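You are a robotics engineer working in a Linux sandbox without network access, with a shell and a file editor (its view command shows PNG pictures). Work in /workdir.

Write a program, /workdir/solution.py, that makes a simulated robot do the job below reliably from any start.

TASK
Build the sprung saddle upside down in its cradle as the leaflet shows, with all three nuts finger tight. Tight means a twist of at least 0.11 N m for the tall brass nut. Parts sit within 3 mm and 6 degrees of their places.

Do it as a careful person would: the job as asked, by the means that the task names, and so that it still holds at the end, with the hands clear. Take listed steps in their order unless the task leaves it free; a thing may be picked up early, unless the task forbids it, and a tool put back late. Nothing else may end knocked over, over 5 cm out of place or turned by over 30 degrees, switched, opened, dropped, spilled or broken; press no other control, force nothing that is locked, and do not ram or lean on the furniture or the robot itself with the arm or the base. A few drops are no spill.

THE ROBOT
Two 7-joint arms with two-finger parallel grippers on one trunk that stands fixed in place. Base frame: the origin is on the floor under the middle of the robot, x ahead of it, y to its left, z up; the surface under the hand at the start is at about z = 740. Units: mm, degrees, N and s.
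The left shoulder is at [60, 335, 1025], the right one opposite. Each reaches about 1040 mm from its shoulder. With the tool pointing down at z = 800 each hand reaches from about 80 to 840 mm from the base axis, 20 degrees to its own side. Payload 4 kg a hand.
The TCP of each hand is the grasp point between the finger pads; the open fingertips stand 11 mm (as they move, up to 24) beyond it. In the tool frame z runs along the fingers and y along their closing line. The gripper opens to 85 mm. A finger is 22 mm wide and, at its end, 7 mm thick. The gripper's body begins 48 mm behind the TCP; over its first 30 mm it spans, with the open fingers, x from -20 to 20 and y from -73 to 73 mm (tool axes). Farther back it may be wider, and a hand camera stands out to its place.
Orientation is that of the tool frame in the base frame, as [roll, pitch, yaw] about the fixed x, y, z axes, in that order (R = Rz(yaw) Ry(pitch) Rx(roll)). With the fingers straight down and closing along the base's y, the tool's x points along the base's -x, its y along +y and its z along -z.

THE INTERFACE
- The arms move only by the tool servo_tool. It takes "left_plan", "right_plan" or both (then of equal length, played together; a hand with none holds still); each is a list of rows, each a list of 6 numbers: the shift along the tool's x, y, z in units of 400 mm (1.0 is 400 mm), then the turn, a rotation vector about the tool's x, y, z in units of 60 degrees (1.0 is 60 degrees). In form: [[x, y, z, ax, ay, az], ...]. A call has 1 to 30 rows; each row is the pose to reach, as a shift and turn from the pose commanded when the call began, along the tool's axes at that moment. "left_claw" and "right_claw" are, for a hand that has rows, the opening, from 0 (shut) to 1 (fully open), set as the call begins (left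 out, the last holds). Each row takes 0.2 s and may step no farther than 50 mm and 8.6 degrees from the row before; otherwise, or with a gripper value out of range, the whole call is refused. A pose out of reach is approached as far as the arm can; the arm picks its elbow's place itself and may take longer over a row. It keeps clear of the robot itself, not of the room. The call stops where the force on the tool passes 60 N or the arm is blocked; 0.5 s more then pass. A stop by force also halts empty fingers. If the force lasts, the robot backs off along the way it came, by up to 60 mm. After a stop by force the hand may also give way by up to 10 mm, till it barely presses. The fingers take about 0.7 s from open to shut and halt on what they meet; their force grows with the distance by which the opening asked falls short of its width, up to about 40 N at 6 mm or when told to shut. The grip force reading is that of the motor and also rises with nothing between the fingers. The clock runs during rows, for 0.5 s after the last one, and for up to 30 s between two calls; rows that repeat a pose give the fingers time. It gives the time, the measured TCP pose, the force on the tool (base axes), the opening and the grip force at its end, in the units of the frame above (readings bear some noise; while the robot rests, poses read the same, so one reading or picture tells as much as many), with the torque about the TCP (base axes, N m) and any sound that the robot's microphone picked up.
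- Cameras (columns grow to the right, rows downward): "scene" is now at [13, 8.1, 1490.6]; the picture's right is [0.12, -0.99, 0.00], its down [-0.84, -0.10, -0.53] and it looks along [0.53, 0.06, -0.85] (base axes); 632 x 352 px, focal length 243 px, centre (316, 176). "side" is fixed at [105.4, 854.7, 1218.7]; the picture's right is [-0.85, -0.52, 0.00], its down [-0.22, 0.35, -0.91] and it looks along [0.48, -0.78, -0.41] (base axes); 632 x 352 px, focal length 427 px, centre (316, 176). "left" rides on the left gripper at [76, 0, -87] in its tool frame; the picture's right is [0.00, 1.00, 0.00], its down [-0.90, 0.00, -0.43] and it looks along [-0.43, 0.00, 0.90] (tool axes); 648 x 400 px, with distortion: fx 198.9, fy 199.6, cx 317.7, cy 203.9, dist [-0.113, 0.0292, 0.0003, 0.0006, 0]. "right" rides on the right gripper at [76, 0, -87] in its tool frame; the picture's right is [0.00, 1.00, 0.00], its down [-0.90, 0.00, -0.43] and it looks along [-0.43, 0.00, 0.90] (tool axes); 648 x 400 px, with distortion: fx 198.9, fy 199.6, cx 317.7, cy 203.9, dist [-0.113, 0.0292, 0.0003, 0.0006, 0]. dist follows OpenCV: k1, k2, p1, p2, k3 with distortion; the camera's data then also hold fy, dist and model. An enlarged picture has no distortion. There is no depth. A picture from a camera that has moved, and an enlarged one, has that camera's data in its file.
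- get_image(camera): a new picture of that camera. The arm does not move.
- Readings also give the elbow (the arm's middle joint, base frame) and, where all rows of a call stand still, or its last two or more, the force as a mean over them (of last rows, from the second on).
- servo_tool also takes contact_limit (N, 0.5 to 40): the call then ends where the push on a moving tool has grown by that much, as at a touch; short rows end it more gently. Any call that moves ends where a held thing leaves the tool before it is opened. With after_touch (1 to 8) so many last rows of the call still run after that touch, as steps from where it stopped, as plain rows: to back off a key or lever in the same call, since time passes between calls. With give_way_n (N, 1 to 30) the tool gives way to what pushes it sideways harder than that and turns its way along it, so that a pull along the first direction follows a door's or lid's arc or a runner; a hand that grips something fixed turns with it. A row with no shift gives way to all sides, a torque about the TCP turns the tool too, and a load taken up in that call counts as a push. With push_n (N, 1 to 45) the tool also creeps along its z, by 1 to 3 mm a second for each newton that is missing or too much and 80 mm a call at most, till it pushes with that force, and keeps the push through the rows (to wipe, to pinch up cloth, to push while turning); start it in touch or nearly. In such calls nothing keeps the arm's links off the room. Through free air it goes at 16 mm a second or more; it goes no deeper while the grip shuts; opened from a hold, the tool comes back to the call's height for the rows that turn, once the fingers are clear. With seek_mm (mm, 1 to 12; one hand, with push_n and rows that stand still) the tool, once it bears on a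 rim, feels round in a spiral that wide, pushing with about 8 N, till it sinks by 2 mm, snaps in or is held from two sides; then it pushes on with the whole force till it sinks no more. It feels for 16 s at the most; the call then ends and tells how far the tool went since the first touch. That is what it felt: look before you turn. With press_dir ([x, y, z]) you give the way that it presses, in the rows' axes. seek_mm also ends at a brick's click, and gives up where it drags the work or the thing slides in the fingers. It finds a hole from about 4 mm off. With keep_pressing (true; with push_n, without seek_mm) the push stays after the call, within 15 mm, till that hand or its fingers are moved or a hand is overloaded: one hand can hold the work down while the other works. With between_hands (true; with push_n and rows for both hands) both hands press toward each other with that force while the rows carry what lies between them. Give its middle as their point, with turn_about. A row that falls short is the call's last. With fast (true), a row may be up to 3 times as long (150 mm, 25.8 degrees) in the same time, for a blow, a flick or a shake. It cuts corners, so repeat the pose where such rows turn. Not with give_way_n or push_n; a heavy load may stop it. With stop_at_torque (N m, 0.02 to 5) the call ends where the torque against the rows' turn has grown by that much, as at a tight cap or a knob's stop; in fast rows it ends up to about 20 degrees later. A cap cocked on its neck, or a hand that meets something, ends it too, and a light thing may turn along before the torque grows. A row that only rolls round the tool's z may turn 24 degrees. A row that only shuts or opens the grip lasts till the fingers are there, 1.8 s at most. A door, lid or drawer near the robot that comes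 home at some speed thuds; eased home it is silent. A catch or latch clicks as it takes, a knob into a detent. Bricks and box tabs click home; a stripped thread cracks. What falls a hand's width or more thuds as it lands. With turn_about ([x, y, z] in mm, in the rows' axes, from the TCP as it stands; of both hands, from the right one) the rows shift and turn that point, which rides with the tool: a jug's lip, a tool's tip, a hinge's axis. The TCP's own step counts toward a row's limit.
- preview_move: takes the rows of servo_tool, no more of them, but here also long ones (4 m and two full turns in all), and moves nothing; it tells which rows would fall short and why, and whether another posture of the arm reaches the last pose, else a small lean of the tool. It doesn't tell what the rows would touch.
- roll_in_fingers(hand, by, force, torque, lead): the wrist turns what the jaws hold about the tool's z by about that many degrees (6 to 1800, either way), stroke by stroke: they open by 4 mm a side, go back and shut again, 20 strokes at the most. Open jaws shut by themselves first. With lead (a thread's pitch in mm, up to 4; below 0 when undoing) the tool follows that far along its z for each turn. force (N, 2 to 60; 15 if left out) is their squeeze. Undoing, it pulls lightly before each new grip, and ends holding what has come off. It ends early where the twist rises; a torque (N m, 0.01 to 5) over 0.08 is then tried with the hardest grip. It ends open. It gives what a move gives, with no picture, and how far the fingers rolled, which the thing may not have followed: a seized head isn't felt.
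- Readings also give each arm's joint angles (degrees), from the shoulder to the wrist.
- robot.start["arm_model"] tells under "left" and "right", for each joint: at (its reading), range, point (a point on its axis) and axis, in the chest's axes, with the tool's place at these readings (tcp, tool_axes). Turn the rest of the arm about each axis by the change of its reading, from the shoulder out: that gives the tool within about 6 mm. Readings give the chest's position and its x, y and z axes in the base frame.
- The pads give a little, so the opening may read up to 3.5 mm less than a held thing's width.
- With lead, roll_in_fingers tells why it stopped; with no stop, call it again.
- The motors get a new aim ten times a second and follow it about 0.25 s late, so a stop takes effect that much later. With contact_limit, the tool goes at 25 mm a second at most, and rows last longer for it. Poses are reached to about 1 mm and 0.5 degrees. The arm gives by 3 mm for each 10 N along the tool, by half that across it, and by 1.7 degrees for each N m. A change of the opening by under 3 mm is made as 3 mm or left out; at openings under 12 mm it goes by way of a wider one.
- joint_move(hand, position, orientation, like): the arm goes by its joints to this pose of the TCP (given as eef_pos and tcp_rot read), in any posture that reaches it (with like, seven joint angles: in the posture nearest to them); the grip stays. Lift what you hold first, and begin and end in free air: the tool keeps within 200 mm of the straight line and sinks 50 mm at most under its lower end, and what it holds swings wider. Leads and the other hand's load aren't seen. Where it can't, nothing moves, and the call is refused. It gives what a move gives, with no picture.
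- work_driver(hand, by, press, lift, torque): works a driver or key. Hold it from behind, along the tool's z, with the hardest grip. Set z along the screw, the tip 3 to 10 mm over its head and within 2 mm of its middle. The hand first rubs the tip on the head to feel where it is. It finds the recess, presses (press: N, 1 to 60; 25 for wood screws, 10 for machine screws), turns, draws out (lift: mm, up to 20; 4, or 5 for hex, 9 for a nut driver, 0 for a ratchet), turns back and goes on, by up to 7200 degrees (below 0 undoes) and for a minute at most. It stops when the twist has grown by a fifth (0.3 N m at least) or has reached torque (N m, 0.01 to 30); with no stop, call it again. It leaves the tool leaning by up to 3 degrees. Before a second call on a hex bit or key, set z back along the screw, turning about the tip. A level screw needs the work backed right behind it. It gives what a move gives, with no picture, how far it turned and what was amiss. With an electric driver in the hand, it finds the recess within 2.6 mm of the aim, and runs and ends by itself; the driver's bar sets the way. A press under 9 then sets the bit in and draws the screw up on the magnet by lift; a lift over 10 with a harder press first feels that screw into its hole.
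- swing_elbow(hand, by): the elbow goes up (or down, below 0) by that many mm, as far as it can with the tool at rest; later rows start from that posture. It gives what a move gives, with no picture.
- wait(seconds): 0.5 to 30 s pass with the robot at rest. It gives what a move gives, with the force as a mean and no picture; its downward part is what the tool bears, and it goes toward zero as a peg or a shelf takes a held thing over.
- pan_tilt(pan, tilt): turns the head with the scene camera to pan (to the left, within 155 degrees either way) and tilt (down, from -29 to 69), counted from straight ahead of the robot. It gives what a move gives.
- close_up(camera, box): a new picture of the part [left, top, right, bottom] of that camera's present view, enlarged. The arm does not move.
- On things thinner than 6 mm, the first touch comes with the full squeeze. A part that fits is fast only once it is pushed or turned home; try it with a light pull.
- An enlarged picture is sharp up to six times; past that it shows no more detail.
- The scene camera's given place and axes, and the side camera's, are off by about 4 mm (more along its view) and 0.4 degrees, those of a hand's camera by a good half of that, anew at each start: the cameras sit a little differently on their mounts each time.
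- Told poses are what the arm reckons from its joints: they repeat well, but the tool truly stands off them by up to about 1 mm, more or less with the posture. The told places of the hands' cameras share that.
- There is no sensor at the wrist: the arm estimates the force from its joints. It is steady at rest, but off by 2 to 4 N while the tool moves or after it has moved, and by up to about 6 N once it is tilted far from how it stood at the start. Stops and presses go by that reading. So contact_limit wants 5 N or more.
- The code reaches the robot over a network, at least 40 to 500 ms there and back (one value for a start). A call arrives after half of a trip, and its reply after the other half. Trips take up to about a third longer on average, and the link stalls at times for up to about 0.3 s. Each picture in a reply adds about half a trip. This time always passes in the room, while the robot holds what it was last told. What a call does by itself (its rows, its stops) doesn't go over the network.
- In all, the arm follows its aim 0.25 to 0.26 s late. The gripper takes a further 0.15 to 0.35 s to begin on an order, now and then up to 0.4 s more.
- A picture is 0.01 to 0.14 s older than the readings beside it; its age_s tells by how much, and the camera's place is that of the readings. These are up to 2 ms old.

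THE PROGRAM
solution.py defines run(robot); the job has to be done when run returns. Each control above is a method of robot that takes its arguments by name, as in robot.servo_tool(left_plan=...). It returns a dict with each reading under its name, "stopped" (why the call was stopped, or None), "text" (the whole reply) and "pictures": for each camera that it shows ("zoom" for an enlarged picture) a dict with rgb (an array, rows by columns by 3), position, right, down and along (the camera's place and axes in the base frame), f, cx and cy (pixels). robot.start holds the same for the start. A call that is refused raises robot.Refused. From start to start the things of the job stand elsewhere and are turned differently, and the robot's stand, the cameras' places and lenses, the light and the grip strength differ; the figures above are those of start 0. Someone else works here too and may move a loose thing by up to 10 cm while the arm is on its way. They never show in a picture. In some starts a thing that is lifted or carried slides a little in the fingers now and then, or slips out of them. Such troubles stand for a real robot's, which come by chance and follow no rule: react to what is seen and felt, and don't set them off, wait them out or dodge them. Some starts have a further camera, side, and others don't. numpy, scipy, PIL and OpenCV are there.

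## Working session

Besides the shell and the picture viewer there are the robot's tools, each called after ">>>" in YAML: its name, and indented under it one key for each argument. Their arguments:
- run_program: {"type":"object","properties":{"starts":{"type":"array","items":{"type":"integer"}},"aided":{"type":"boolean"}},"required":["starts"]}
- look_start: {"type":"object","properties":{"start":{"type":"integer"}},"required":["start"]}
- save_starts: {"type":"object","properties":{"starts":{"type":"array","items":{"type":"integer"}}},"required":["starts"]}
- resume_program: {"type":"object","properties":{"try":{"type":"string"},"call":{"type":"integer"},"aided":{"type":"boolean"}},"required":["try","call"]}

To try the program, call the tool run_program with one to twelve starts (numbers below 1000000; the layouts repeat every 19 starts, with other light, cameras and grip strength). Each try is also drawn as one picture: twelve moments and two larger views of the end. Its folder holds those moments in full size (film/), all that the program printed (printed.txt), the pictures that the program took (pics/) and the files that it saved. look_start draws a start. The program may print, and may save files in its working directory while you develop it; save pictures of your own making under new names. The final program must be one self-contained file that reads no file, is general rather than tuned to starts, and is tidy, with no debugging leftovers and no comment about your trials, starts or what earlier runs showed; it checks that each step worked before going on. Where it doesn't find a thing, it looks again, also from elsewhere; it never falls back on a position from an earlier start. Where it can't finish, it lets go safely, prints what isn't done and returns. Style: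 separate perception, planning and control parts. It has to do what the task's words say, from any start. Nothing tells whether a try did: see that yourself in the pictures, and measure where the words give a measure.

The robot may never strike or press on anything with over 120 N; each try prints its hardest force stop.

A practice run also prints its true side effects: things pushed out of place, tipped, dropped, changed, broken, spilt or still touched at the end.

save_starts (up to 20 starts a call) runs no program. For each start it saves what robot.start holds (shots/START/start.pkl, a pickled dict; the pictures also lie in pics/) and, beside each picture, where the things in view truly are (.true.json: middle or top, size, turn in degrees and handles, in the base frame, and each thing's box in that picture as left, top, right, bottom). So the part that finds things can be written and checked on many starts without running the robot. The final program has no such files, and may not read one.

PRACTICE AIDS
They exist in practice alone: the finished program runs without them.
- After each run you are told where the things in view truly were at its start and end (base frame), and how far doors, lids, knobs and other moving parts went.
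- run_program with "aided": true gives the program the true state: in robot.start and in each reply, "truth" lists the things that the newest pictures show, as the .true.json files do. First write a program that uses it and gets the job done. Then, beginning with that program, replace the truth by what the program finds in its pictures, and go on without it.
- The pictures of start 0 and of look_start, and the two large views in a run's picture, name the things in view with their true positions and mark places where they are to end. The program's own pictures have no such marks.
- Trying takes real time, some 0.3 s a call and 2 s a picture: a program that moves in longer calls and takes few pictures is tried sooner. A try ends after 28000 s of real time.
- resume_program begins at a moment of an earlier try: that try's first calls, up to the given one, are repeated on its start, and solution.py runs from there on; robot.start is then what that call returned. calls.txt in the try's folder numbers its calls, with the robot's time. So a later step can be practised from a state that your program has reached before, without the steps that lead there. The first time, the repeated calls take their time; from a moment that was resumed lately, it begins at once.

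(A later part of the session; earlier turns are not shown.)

View /workdir/dev/m1.png

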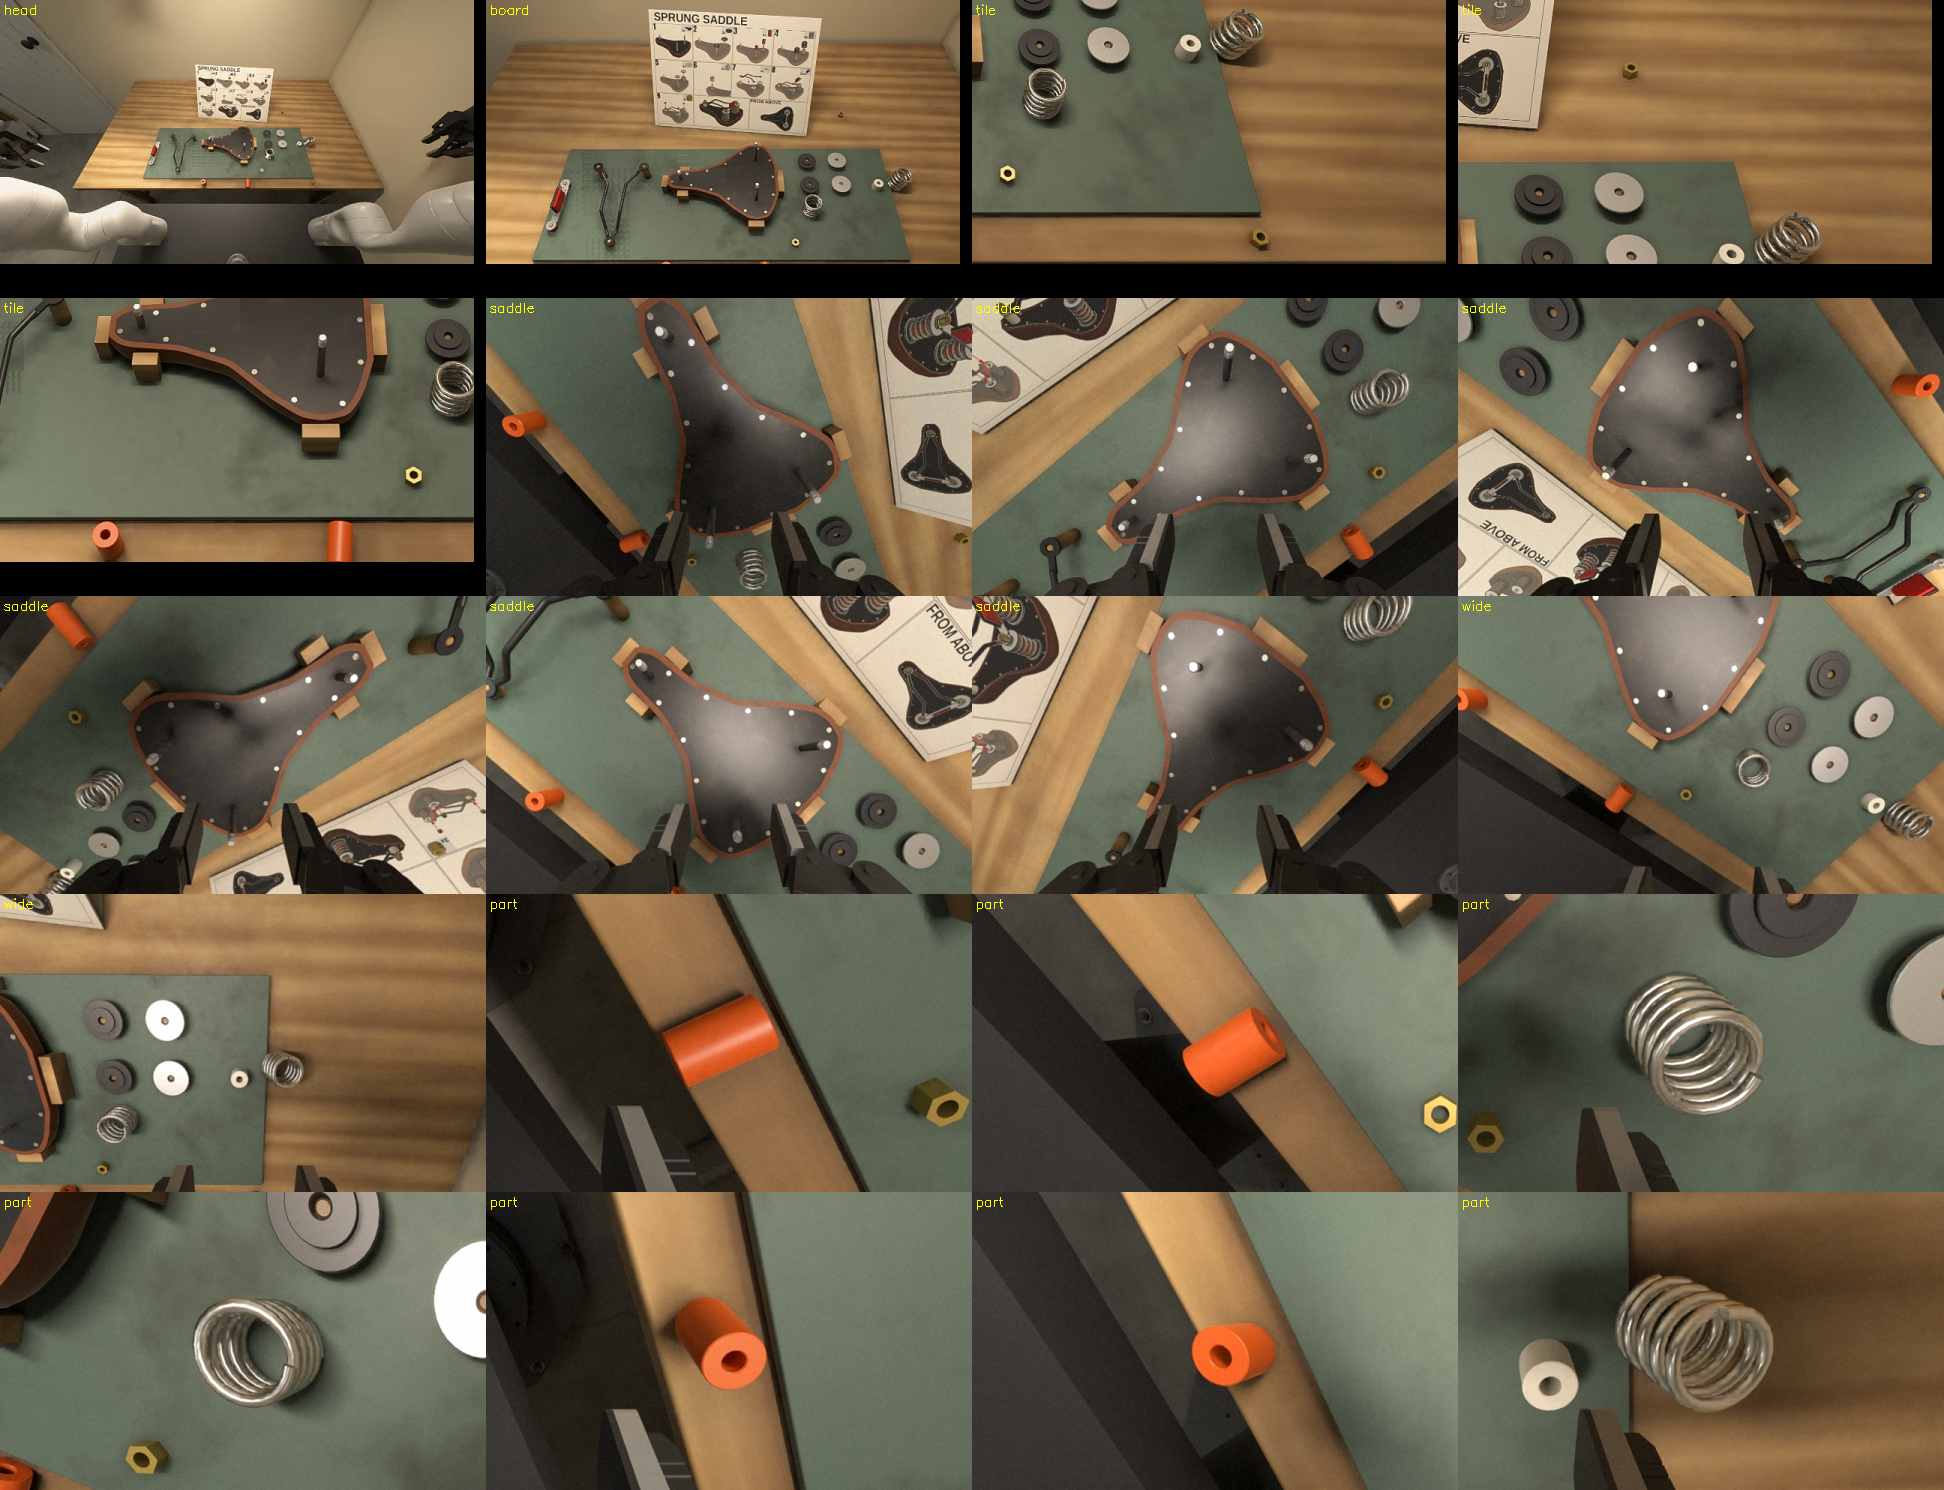

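```bash
cd /workdir; ls; ls src dev runs; wc -l src/*.py dev/*.py; cat src/a_geometry.py
```

```text
dev
pics
runs
shots
solution.py
src
start0
dev:
base.py
build.py
collect.py
lib.py
m1.png
m2.png
mont.py
ortho.py
summ.py
t1.py
t2.py
t3.py
t4.py
t5.py
t6.py
t7.py

runs:
002_start0
003_start0
004_start1
005_start4
006_start21
006_start28

src:
a_geometry.py
b_models.py
c_fit.py
e_plan.py
g_control.py
  228 src/a_geometry.py
  109 src/b_models.py
  200 src/c_fit.py
   92 src/e_plan.py
  102 src/g_control.py
   69 dev/base.py
    5 dev/build.py
   45 dev/collect.py
   65 dev/lib.py
   13 dev/mont.py
   18 dev/ortho.py
   10 dev/summ.py
   14 dev/t1.py
   12 dev/t2.py
   31 dev/t3.py
   20 dev/t4.py
   10 dev/t5.py
   18 dev/t6.py
    6 dev/t7.py
 1067 total
import itertools
import math
from dataclasses import dataclass, field

import cv2
import numpy as np
from scipy.spatial.transform import Rotation

# ======================================================================================
# Geometry: poses and simple solids (mm and degrees throughout)
# ======================================================================================

X, Y, Z = np.eye(3)


def unit(v):
    v = np.asarray(v, float)
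    return v / np.maximum(np.linalg.norm(v, axis=-1, keepdims=True), 1e-9)


def turn(axis, degrees=1.0):
    """Rotation matrix for the rotation vector axis * degrees."""
    return Rotation.from_rotvec(np.asarray(axis, float) * degrees, degrees=True).as_matrix()


def turn_vector(rotation):
    return Rotation.from_matrix(rotation).as_rotvec(degrees=True)


def angle(a, b):
    return math.degrees(math.atan2(np.linalg.norm(np.cross(a, b)), np.dot(a, b)))


def swing(a, b):
    """The smallest rotation that takes direction a to direction b."""
    axis = np.cross(a, b)
    if np.linalg.norm(axis) < 1e-9:
        axis = np.cross(a, X if abs(unit(a)[0]) < 0.9 else Y)
    return turn(unit(axis), angle(a, b))


def heading(v):
    return math.degrees(math.atan2(v[1], v[0]))


def wrap(degrees, period=360.0):
    return (degrees + period / 2) % period - period / 2


def pose(position=(0, 0, 0), rotation=None):
    matrix = np.eye(4)
    matrix[:3, 3] = position
    if rotation is not None:
        matrix[:3, :3] = rotation
    return matrix


def inverse(matrix):
    return pose(-matrix[:3, :3].T @ matrix[:3, 3], matrix[:3, :3].T)


def carry(matrix, points):
    return np.asarray(points, float) @ matrix[:3, :3].T + matrix[:3, 3]


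def shifted(matrix, offset):
    return pose(matrix[:3, 3] + offset, matrix[:3, :3])


def line_samples(a, b, step):
    """Points along a straight edge, and its direction at each."""
    count = max(1, round(np.linalg.norm(b - a) / step))
    share = (np.arange(count)[:, None] + 0.5) / count
    return a + share * (b - a), np.tile(unit(b - a), (count, 1))


def circle_samples(centre, radius, step):
    count = max(12, round(2 * math.pi * radius / step))
    a = np.linspace(0, 2 * math.pi, count, endpoint=False)
    cos, sin, zero = np.cos(a), np.sin(a), np.zeros(count)
    return centre + radius * np.stack([cos, sin, zero], 1), np.stack([-sin, cos, zero], 1)


def slab_span(start, rate, low, high):
    """Where start + t * rate lies between low and high."""
    rate = np.where(np.abs(rate) < 1e-9, 1e-9, rate)
    a, b = (low - start) / rate, (high - start) / rate
    return np.minimum(a, b), np.maximum(a, b)


class Ring:
    """A cylinder along z, hollow if it has a bore."""

    def __init__(self, diameter, bore, low, high, at=(0, 0)):
        self.outer, self.inner = diameter / 2, bore / 2
        self.low, self.high, self.at = low, high, np.array([*at, 0.0])

    def distance(self, points):
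        radial = np.linalg.norm((points - self.at)[:, :2], axis=1) - self.outer
        axial = np.maximum(self.low - points[:, 2], points[:, 2] - self.high)
        return (np.hypot(np.maximum(radial, 0), np.maximum(axial, 0))
                + np.minimum(np.maximum(radial, axial), 0))

    def hides(self, points, rays, reach):
        p, d = (points - self.at)[:, :2], rays[:, :2]
        enter, leave = slab_span(points[:, 2], rays[:, 2], self.low + 0.02, self.high - 0.02)
        enter, leave = np.maximum(enter, 0), np.minimum(leave, reach)
        a, b = np.maximum((d * d).sum(1), 1e-9), (p * d).sum(1)

        def inside(radius):
            half = np.sqrt(np.maximum(b * b - a * ((p * p).sum(1) - radius ** 2), 0))
            return np.maximum(np.minimum(leave, (half - b) / a)
                              - np.maximum(enter, (-half - b) / a), 0)

        return inside(self.outer - 0.02) - inside(self.inner + 0.02) > 0.05

    def edges(self, eye, step):
        found = [circle_samples(self.at + Z * z, radius, step)
                 for radius in (self.outer, self.inner) if radius for z in (self.low, self.high)]
        to_eye = (eye - self.at) * [1, 1, 0]
        if np.linalg.norm(to_eye) > self.outer and self.high - self.low > step:
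            spread = math.degrees(math.acos(self.outer / np.linalg.norm(to_eye)))
            for side in (spread, -spread):
                flank = self.at + turn(Z, side) @ unit(to_eye) * self.outer
                found.append(line_samples(flank + Z * self.low, flank + Z * self.high, step))
        return found


class Bore(Ring):
    """The rims of a hole in another solid."""

    def __init__(self, diameter, low, high):
        super().__init__(diameter, diameter, low, high)

    def edges(self, eye, step):
        return [circle_samples(Z * z, self.outer, step) for z in (self.low, self.high)]


class Prism:
    """A convex outline, counter-clockwise, drawn out along z."""

    def __init__(self, corners, low, high):
        self.corners = np.array([[*corner, 0.0] for corner in corners])
        self.low, self.high = low, high
        sides = np.cross(unit(np.roll(self.corners, -1, 0) - self.corners), Z)
        self.normals = np.vstack([sides, Z, -Z])
        self.offsets = np.append((sides * self.corners).sum(1), [high, -low])

    def distance(self, points):
        return (points @ self.normals.T - self.offsets).max(1)

    def hides(self, points, rays, reach):
        enter, leave = slab_span(points @ self.normals.T, rays @ self.normals.T,
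                                 -1e5, self.offsets - 0.02)
        return np.minimum(leave.min(1), reach) - np.maximum(enter.max(1), 0) > 0.05

    def edges(self, eye, step):
        found = []
        for a, b in zip(self.corners, np.roll(self.corners, -1, 0)):
            found += [line_samples(a + Z * z, b + Z * z, step) for z in (self.low, self.high)]
            found.append(line_samples(a + Z * self.low, a + Z * self.high, step))
        return found


def box(xs, ys, zs):
    (x0, x1), (y0, y1) = sorted(xs), sorted(ys)
    return Prism([(x0, y0), (x1, y0), (x1, y1), (x0, y1)], *sorted(zs))


class Wire:
    """A round rod bent along a line of points."""

    def __init__(self, path, diameter):
        path = np.array(path, float)
        self.starts, self.spans, self.radius = path[:-1], np.diff(path, axis=0), diameter / 2
        self.squares = (self.spans ** 2).sum(1)

    def distance(self, points):
        offset = points[:, None] - self.starts
        share = np.clip((offset * self.spans).sum(2) / self.squares, 0, 1)
        return np.linalg.norm(offset - share[..., None] * self.spans, axis=2).min(1) - self.radius

    def hides(self, points, rays, reach):
        along_span = points @ self.spans.T - (self.starts * self.spans).sum(1)
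        along_ray = (points * rays).sum(1)[:, None] - rays @ self.starts.T
        both = rays @ self.spans.T
        share = np.clip((along_span - along_ray * both) / np.maximum(self.squares - both ** 2, 1e-6), 0, 1)
        depth = np.clip(share * both - along_ray, 0, reach[:, None])
        apart = (points ** 2).sum(1)[:, None] - 2 * points @ self.starts.T + (self.starts ** 2).sum(1)
        gap = (apart + depth ** 2 + share ** 2 * self.squares
               + 2 * (depth * along_ray - share * along_span - depth * share * both))
        return (gap < (self.radius - 0.15) ** 2).any(1)

    def edges(self, eye, step):
        lengths = np.sqrt(self.squares)
        ends = np.cumsum(lengths)
        run = np.arange(step / 2, ends[-1], step)
        k = np.searchsorted(ends, run)
        points = self.starts[k] + self.spans[k] * (1 - (ends[k] - run) / lengths[k])[:, None]
        tangents = unit(self.spans[k])
        aside = self.radius * unit(np.cross(tangents, eye - points))
        return [(points + aside, tangents), (points - aside, tangents)]


@dataclass
class Body:
    """Solids that stand at a pose."""
    solids: list
    at: np.ndarray = field(default_factory=pose)

    def distance(self, points):
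        local = carry(inverse(self.at), points)
        return np.min([solid.distance(local) for solid in self.solids], axis=0)

    def hides(self, points, eye):
        local = carry(inverse(self.at), points)
        rays = carry(inverse(self.at), eye) - local
        reach = np.linalg.norm(rays, axis=1)
        return np.any([solid.hides(local, rays / reach[:, None], reach) for solid in self.solids], axis=0)

    def outline(self, eye, step, others=()):
        """Points and tangents, in the base frame, of the edges that can be seen from eye."""
        local_eye = carry(inverse(self.at), eye)
        edges = [edge for solid in self.solids for edge in solid.edges(local_eye, step)]
        points = carry(self.at, np.vstack([edge[0] for edge in edges]))
        tangents = np.vstack([edge[1] for edge in edges]) @ self.at[:3, :3].T
        seen = ~np.any([body.hides(points, eye) for body in (self, *others)], axis=0)
        return points[seen], tangents[seen]
```

```bash
cd /workdir; cat src/b_models.py src/c_fit.py
```

```text
# ======================================================================================
# Models: the parts, the job board and the gripper
# ======================================================================================

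HOLE = 9.6


@dataclass(frozen=True, eq=False)
class Kind:
    """A kind of part, modelled about its own z axis as it sits in the finished saddle."""
    name: str
    solids: list
    width: float
    low: float
    high: float

    @property
    def length(self):
        return self.high - self.low


def hexagon(across):
    return [across / math.sqrt(3) * turn(Z, a)[:2, 0] for a in range(30, 390, 60)]


def coil(turns, low, high, start=0.0):
    return [turn(Z, start + 360 * turns * share) @ X * 19 + Z * (low + (high - low) * share)
            for share in np.linspace(0, 1, round(24 * turns) + 1)]


def rail(side):
    bends = [(-165, 5.9, -27.8), (-150, 12, -27.4), (-118, 21.5, 3.4), (-50, 21.5, 3.4), (-20, 41, 2.5)]
    return Wire([(x, side * y, z) for x, y, z in bends], 6.8)


SEAT = Kind("spring seat", [Ring(46, HOLE, -4, 0), Ring(29.6, HOLE, 0, 4)], 46, -4, 4)
CAP = Kind("spring cap", [Ring(46, HOLE, 0.5, 3.5), Ring(29.6, HOLE, -3.5, 0.5)], 46, -3.5, 3.5)
BUFFER = Kind("buffer", [Ring(23, HOLE, -18, 18)], 23, -18, 18)
BUSH = Kind("nose bush", [Ring(22, HOLE, -11, 11)], 22, -11, 11)
SPRING = Kind("coil spring", [Wire(coil(1, -21, -21), 4), Wire(coil(1, 21, 21), 4)], 42, -23, 23)
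NUT = Kind("nut", [Prism(hexagon(14), -5.5, 5.5), Bore(8.4, -5.5, 5.5)], 14, -5.5, 5.5)
FRAME = Kind("rail frame", [Ring(23, HOLE, 0, 3.4, (0, -55)), Ring(23, HOLE, 0, 3.4, (0, 55)),
                            Ring(23, HOLE, -31, -27.6, (-176, 0)), rail(1), rail(-1)], 50, -31, 7)
BRACKET = Kind("reflector bracket", [Ring(22.8, HOLE, 0, 3, (-55, 0)), Ring(22.8, HOLE, 0, 3, (55, 0)),
                                     box((-46.8, 46.8), (-11.5, 3.9), (0, 3)),
                                     box((-25.8, 25.8), (-6.5, -1.6), (3, 34)),
                                     box((-23.3, 23.3), (-11.8, -6.5), (7.3, 32.4))], 10, 0, 34)

# The job board's frame has its origin in the middle of its top; the saddle's nose points along y.
TABLE_HEIGHT, BOARD_THICKNESS = 740.0, 9.0
TABLE = box((-200, 600), (-720, 720), (-60, -BOARD_THICKNESS))
SLAB = box((-150, 150), (-410, 410), (-BOARD_THICKNESS, 0))
RESTS = [(SEAT, pose((30, -210, 16))), (SEAT, pose((100, -210, 16))),
         (CAP, pose((30, -285, 15.5))), (CAP, pose((100, -285, 15.5))),
         (FRAME, pose((63, 245, 44))), (BRACKET, pose((-20, 385, 12)))]
PEDESTALS = [Ring(20, 0, 0, height, (x, y)) for x, y, height in (
    (30, -210, 12), (100, -210, 12), (30, -285, 12), (100, -285, 12),
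    (63, 190, 44), (63, 300, 44), (-113, 245, 13), (-75, 385, 12), (35, 385, 12))]
CRADLE = [box(xs, ys, (0, 32)) for xs, ys in (
    ((0, 60), (-144, -132)), ((-86, -74), (-95, -61)), ((134, 146), (-95, -61)),
    ((-8, 4), (77, 101)), ((56, 68), (77, 101)), ((15, 45), (131, 143)))]
DECK = 40.0


def mirrored(half):
    return [(30 + x, y) for x, y in half] + [(30 - x, y) for x, y in reversed(half)]


SHELL = [Prism(mirrored([(38, -130), (75, -119), (98, -101), (102.5, -78), (99, -60), (44, 8)]), 0, DECK),
         Prism(mirrored([(44, 8), (27, 58)]), 0, DECK),
         Prism(mirrored([(27, 58), (22, 112), (12, 130)]), 0, DECK)]
RIVETS = [Ring(5.5, 0, DECK + 0.7, DECK + 0.8, at) for at in (
    (-12.0, -117.8), (36.3, -119.3), (84.1, -113.9), (120.4, -86.6), (105.3, -42.5), (74.0, -5.4), (53.7, 38.1),
    (44.7, 85.1), (23.0, 118.8), (13.9, 72.5), (1.8, 26.1), (-22.6, -15.1), (-52.5, -53.2), (-56.2, -98.5))]
STUD_TIPS = np.array([(-25, -78, 110), (85, -78, 110), (30, 98, 76)], float)
STUDS = [Ring(8, 0, DECK, z, (x, y)) for x, y, z in STUD_TIPS]


def stud_end(x=0.0, y=0.0, z=0.0):
    """The bright, threaded end of a stud."""
    return [Ring(6, 0, z - 0.05, z, (x, y)), Ring(7.9, 0, z - 12, z - 2, (x, y))]


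LEAFLET_LEAN = 27.0
LEAFLET = box((0, 4), (-210, 210), (0, 297))

# The gripper, in the tool frame.
PALM = -48.0
FULL_OPENING = 85.0
HOUSING = [Ring(76, 0, -140, -80), Ring(95, 0, -330, -140), box((-15, 15), (-73, 73), (-105, -80)),
           box((40, 99), (-19, 19), (-125, -77)), box((-55, -28), (-20, 20), (-124, -78)),
           box((0, 85), (-48, 48), (-205, -150))]


def fingertip(opening):
    """How far the fingertips stand beyond the TCP; each finger swings on a link."""
    return math.sqrt(57.5 ** 2 - (opening / 2 - 5.7) ** 2) - 33


def fingers(opening):
    half, tip = opening / 2, fingertip(opening)
    widest = max(65, half + 31)
    solids = [box((-20, 20), (-widest, widest), (-80, PALM))]
    for side in (1, -1):
        for depth, inner, outer, back, front in (
                (11, half, half + 7.5, tip - 37.5, tip), (8, half + 6, half + 13, tip - 38, tip - 6),
                (14, half + 1, half + 31, tip - 52, tip - 38), (19, half + 1, max(52, half + 31), PALM, tip - 52)):
            solids.append(box((-depth, depth), (side * inner, side * outer), (back, front)))
    return solids
# ======================================================================================
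# Perception: pictures, and fitting the edges of a model to them
# ======================================================================================


class View:
    """An enlarged (undistorted) picture with the pose of its camera."""

    BINS = 12

    def __init__(self, picture, mount=None, screens=()):
        self.rgb = picture["rgb"]
        self.f, self.centre = picture["f"], np.array([picture["cx"], picture["cy"]]) - 0.5
        axes = np.stack([picture["right"], picture["down"], picture["along"]], 1)
        self.told = pose(picture["position"], Rotation.from_matrix(axes).as_matrix())
        self.mount = pose() if mount is None else mount
        self.screens = list(screens)
        tones = cv2.GaussianBlur(np.log(self.rgb.astype(np.float32) + 30), (0, 0), 1.0)
        grey = tones.mean(2, keepdims=True)
        tones = grey + 2 * (tones - grey)
        self.slopes = [cv2.Sobel(tones, cv2.CV_32F, *order, scale=1 / 8) for order in ((1, 0), (0, 1))]
        self.grain = max(0.004, 3 * float(np.median(np.linalg.norm(self.slopes[0], axis=2))))
        self._maps = {}

    @property
    def at(self):
        return self.told @ self.mount

    @property
    def eye(self):
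        return self.at[:3, 3]

    def pixels(self, points):
        local = carry(inverse(self.at), points)
        return self.f * local[..., :2] / np.maximum(local[..., 2:], 1.0) + self.centre

    def rays(self, pixels):
        flat = (np.asarray(pixels, float) - self.centre) / self.f
        return unit(np.concatenate([flat, np.ones_like(flat[..., :1])], -1)) @ self.at[:3, :3].T

    def on_level(self, pixels, z):
        rays = self.rays(pixels)
        return self.eye + rays * ((z - self.eye[2]) / rays[..., 2:])

    def inside(self, pixels, margin=3):
        return ((pixels >= margin) & (pixels < np.array(self.rgb.shape[1::-1]) - 1 - margin)).all(-1)

    def mm_per_pixel(self, point):
        return carry(inverse(self.at), point)[2] / self.f

    def outline(self, body, step, others=()):
        """Visible edge points of a body, their pixels and their normals in the picture."""
        points, tangents = body.outline(self.eye, step, [*self.screens, *others])
        pixels = self.pixels(points)
        along = self.pixels(points + 0.1 * tangents) - pixels
        keep = self.inside(pixels) & (np.linalg.norm(along, axis=1) * self.mm_per_pixel(body.at[:3, 3]) > 0.025)
        return points[keep], pixels[keep], unit(along[keep])[:, ::-1] * [1, -1]

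    def strength(self, across, along):
        """From 0 to 1: how plainly the slopes across and along a line speak for an edge on it."""
        clear = np.maximum(np.linalg.norm(across, axis=-1) - 1.5 * np.linalg.norm(along, axis=-1), 0)
        return clear ** 2 / (clear ** 2 + (2 * self.grain) ** 2)

    def edge_maps(self, slack):
        """For each direction of the normal, the strength of edges within slack pixels."""
        if slack not in self._maps:
            gx, gy = self.slopes
            maps = []
            for a in np.arange(self.BINS) * math.pi / self.BINS:
                cos, sin = np.float32(math.cos(a)), np.float32(math.sin(a))
                edges = self.strength(gx * cos + gy * sin, gy * cos - gx * sin)
                edges = cv2.dilate(cv2.blur(edges, (3, 3)), np.ones((2 * slack + 1,) * 2, np.uint8))
                maps.append(cv2.blur(edges, (slack | 1,) * 2))
            self._maps[slack] = np.array(maps)
        return self._maps[slack]

    def nearest_edges(self, pixels, normals, reach):
        """Offset along each normal to the likeliest edge within reach pixels, and its strength."""
        steps = np.arange(-math.ceil(reach) - 1, math.ceil(reach) + 2, dtype=float)
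        tangents = normals[:, ::-1] * [1, -1]
        line = pixels[:, None] + steps[:, None] * normals[:, None]
        gx, gy = (sum(cv2.remap(slope, (line + side * tangents[:, None]).astype(np.float32), None,
                                cv2.INTER_LINEAR) for side in (-1.5, 0, 1.5)) / 3 for slope in self.slopes)
        nx, ny = normals[:, None, :1], normals[:, None, 1:]
        across = gx * nx + gy * ny
        size = np.linalg.norm(across, axis=2)
        strength = self.strength(across, gy * nx - gx * ny)[:, 1:-1]
        before, here, after = size[:, :-2], size[:, 1:-1], size[:, 2:]
        peak = (here >= before) & (here > after)
        offsets = steps[1:-1] + np.clip(0.5 * (before - after) / np.minimum(before - 2 * here + after, -1e-9), -0.5, 0.5)
        best = (peak * strength * here ** 0.25 / (1 + (2 * offsets / reach) ** 2)).argmax(1)
        rows = np.arange(len(best))
        return offsets[rows, best], (peak * strength)[rows, best]


@dataclass
class Fit:
    at: np.ndarray
    score: float


def sample_step(views, solids, at, count):
    """The spacing that puts about so many points on the edges that one view shows."""
    points, _ = Body(solids, at).outline(views[0].eye, 2.0)
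    return float(np.clip(2.0 * len(points) / count, 0.3, 8.0))


def search(views, solids, guesses, shifts, others=(), keep=3):
    """Tries every guessed pose at every shift, and gives the best few."""
    spacing = np.sort(np.linalg.norm(shifts - shifts[len(shifts) // 2], axis=1))[1]
    step = sample_step(views, solids, guesses[0], 110)
    found = []
    for guess in guesses:
        total, count = np.zeros(len(shifts)), 0
        for view in views:
            points, _, normals = view.outline(Body(solids, guess), step, others)
            slack = max(1, round(0.5 * spacing / view.mm_per_pixel(guess[:3, 3])))
            bins = np.round(np.arctan2(normals[:, 1], normals[:, 0]) / math.pi * View.BINS).astype(int) % View.BINS
            pixels = np.round(view.pixels(points + shifts[:, None])).astype(int)
            inside = view.inside(pixels, 0)
            pixels[~inside] = 0
            total += (view.edge_maps(slack)[bins, pixels[..., 1], pixels[..., 0]] * inside).sum(1)
            count += len(points)
        total /= count + 10
        for _ in range(keep):
            best = total.argmax()
            found.append(Fit(shifted(guess, shifts[best]), total[best]))
            total[np.linalg.norm(shifts - shifts[best], axis=1) < 2.5 * spacing] = 0
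    return sorted(found, key=lambda fit: -fit.score)[:keep]


def edge_equations(view, body, step, reach, others):
    """Per edge point: its offset in mm, how a shift and turn of the body changes that, its weight."""
    points, pixels, normals = view.outline(body, step, others)
    if not len(points):
        return points, np.zeros(0), np.zeros((0, 3)), np.zeros(0)
    scale = view.mm_per_pixel(body.at[:3, 3])
    reach = max(reach / scale, 2.0)
    offsets, strength = view.nearest_edges(pixels, normals, reach)
    local = carry(inverse(view.at), points)
    slope = np.column_stack([normals, -(normals * local[:, :2]).sum(1) / local[:, 2]])
    slope = (slope * view.f * scale / local[:, 2:]) @ view.at[:3, :3].T
    return points, offsets * scale, slope, strength / (1 + (3 * offsets / reach) ** 2) ** 2


def motion_rows(points, slope, frame):
    """How the offsets change with a shift (mm) along and a turn (degrees) about a frame's axes."""
    axes = frame[:3, :3]
    return np.hstack([slope @ axes, np.cross(points - frame[:3, 3], slope) @ axes * math.pi / 180])


EDGE_NOISE = 0.4


def refine(views, solids, guess, doubt, others=(), reaches=(2.0, 2.0, 1.2, 1.2, 0.7, 0.7, 0.5, 0.5), axes=None):
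    """Moves a model onto the edges; doubt tells how far it may shift along and turn about the axes."""
    axes = np.eye(3) if axes is None else axes
    stiffness = np.diag(1 / np.square(doubt))
    step = sample_step(views, solids, guess, 300)
    change, at, score = np.zeros(6), guess, 0.0
    for reach in reaches:
        normal, pull, weights = stiffness.copy(), -stiffness @ change, []
        for view in views:
            points, offsets, slope, weight = edge_equations(view, Body(solids, at), step, reach, others)
            rows = motion_rows(points, slope, pose(at[:3, 3], axes))
            normal += rows.T @ (rows * weight[:, None]) / EDGE_NOISE ** 2
            pull += rows.T @ (offsets * weight) / EDGE_NOISE ** 2
            weights.append(np.sqrt(weight))
        change += np.linalg.solve(normal, pull)
        at = pose(guess[:3, 3] + axes @ change[:3], turn(axes @ change[3:]) @ guess[:3, :3])
        weights = np.concatenate(weights)
        score = weights.sum() / (len(weights) + 10)
    return Fit(at, float(score))


def calibrate(views, solids, guess, doubt):
    """Finds how a camera sits on its mount from views of one rigid model; gives mount and fit."""
    stiffness = np.diag(1 / np.square([*doubt, 2.5, 2.5, 2.5, 0.3, 0.3, 0.3]))
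    step = sample_step(views, solids, guess, 500)
    change, at, mount, score = np.zeros(12), guess, pose(), 0.0
    for reach in (6, 6, 4, 4, 3, 2, 2, 1.5, 1.5, 1, 1, 1):
        normal, pull, weights = stiffness.copy(), -stiffness @ change, []
        for view in views:
            view.mount = mount
            points, offsets, slope, weight = edge_equations(view, Body(solids, at), step, reach, ())
            rows = np.hstack([motion_rows(points, slope, pose(at[:3, 3])), -motion_rows(points, slope, view.at)])
            normal += rows.T @ (rows * weight[:, None]) / EDGE_NOISE ** 2
            pull += rows.T @ (offsets * weight) / EDGE_NOISE ** 2
            weights.append(np.sqrt(weight))
        change += np.linalg.solve(normal, pull)
        at = pose(guess[:3, 3] + change[:3], turn(change[3:6]) @ guess[:3, :3])
        mount = pose(change[6:9], turn(change[9:]))
        score = np.concatenate(weights).mean()
    return mount, Fit(at, float(score))


def grid(reach, spacing, u=X, v=Y):
    """Shifts that fill a disc."""
    steps = np.arange(-(reach // spacing), reach // spacing + 1) * spacing
    return np.array([a * u + b * v for a in steps for b in steps if a * a + b * b <= reach * reach])
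```

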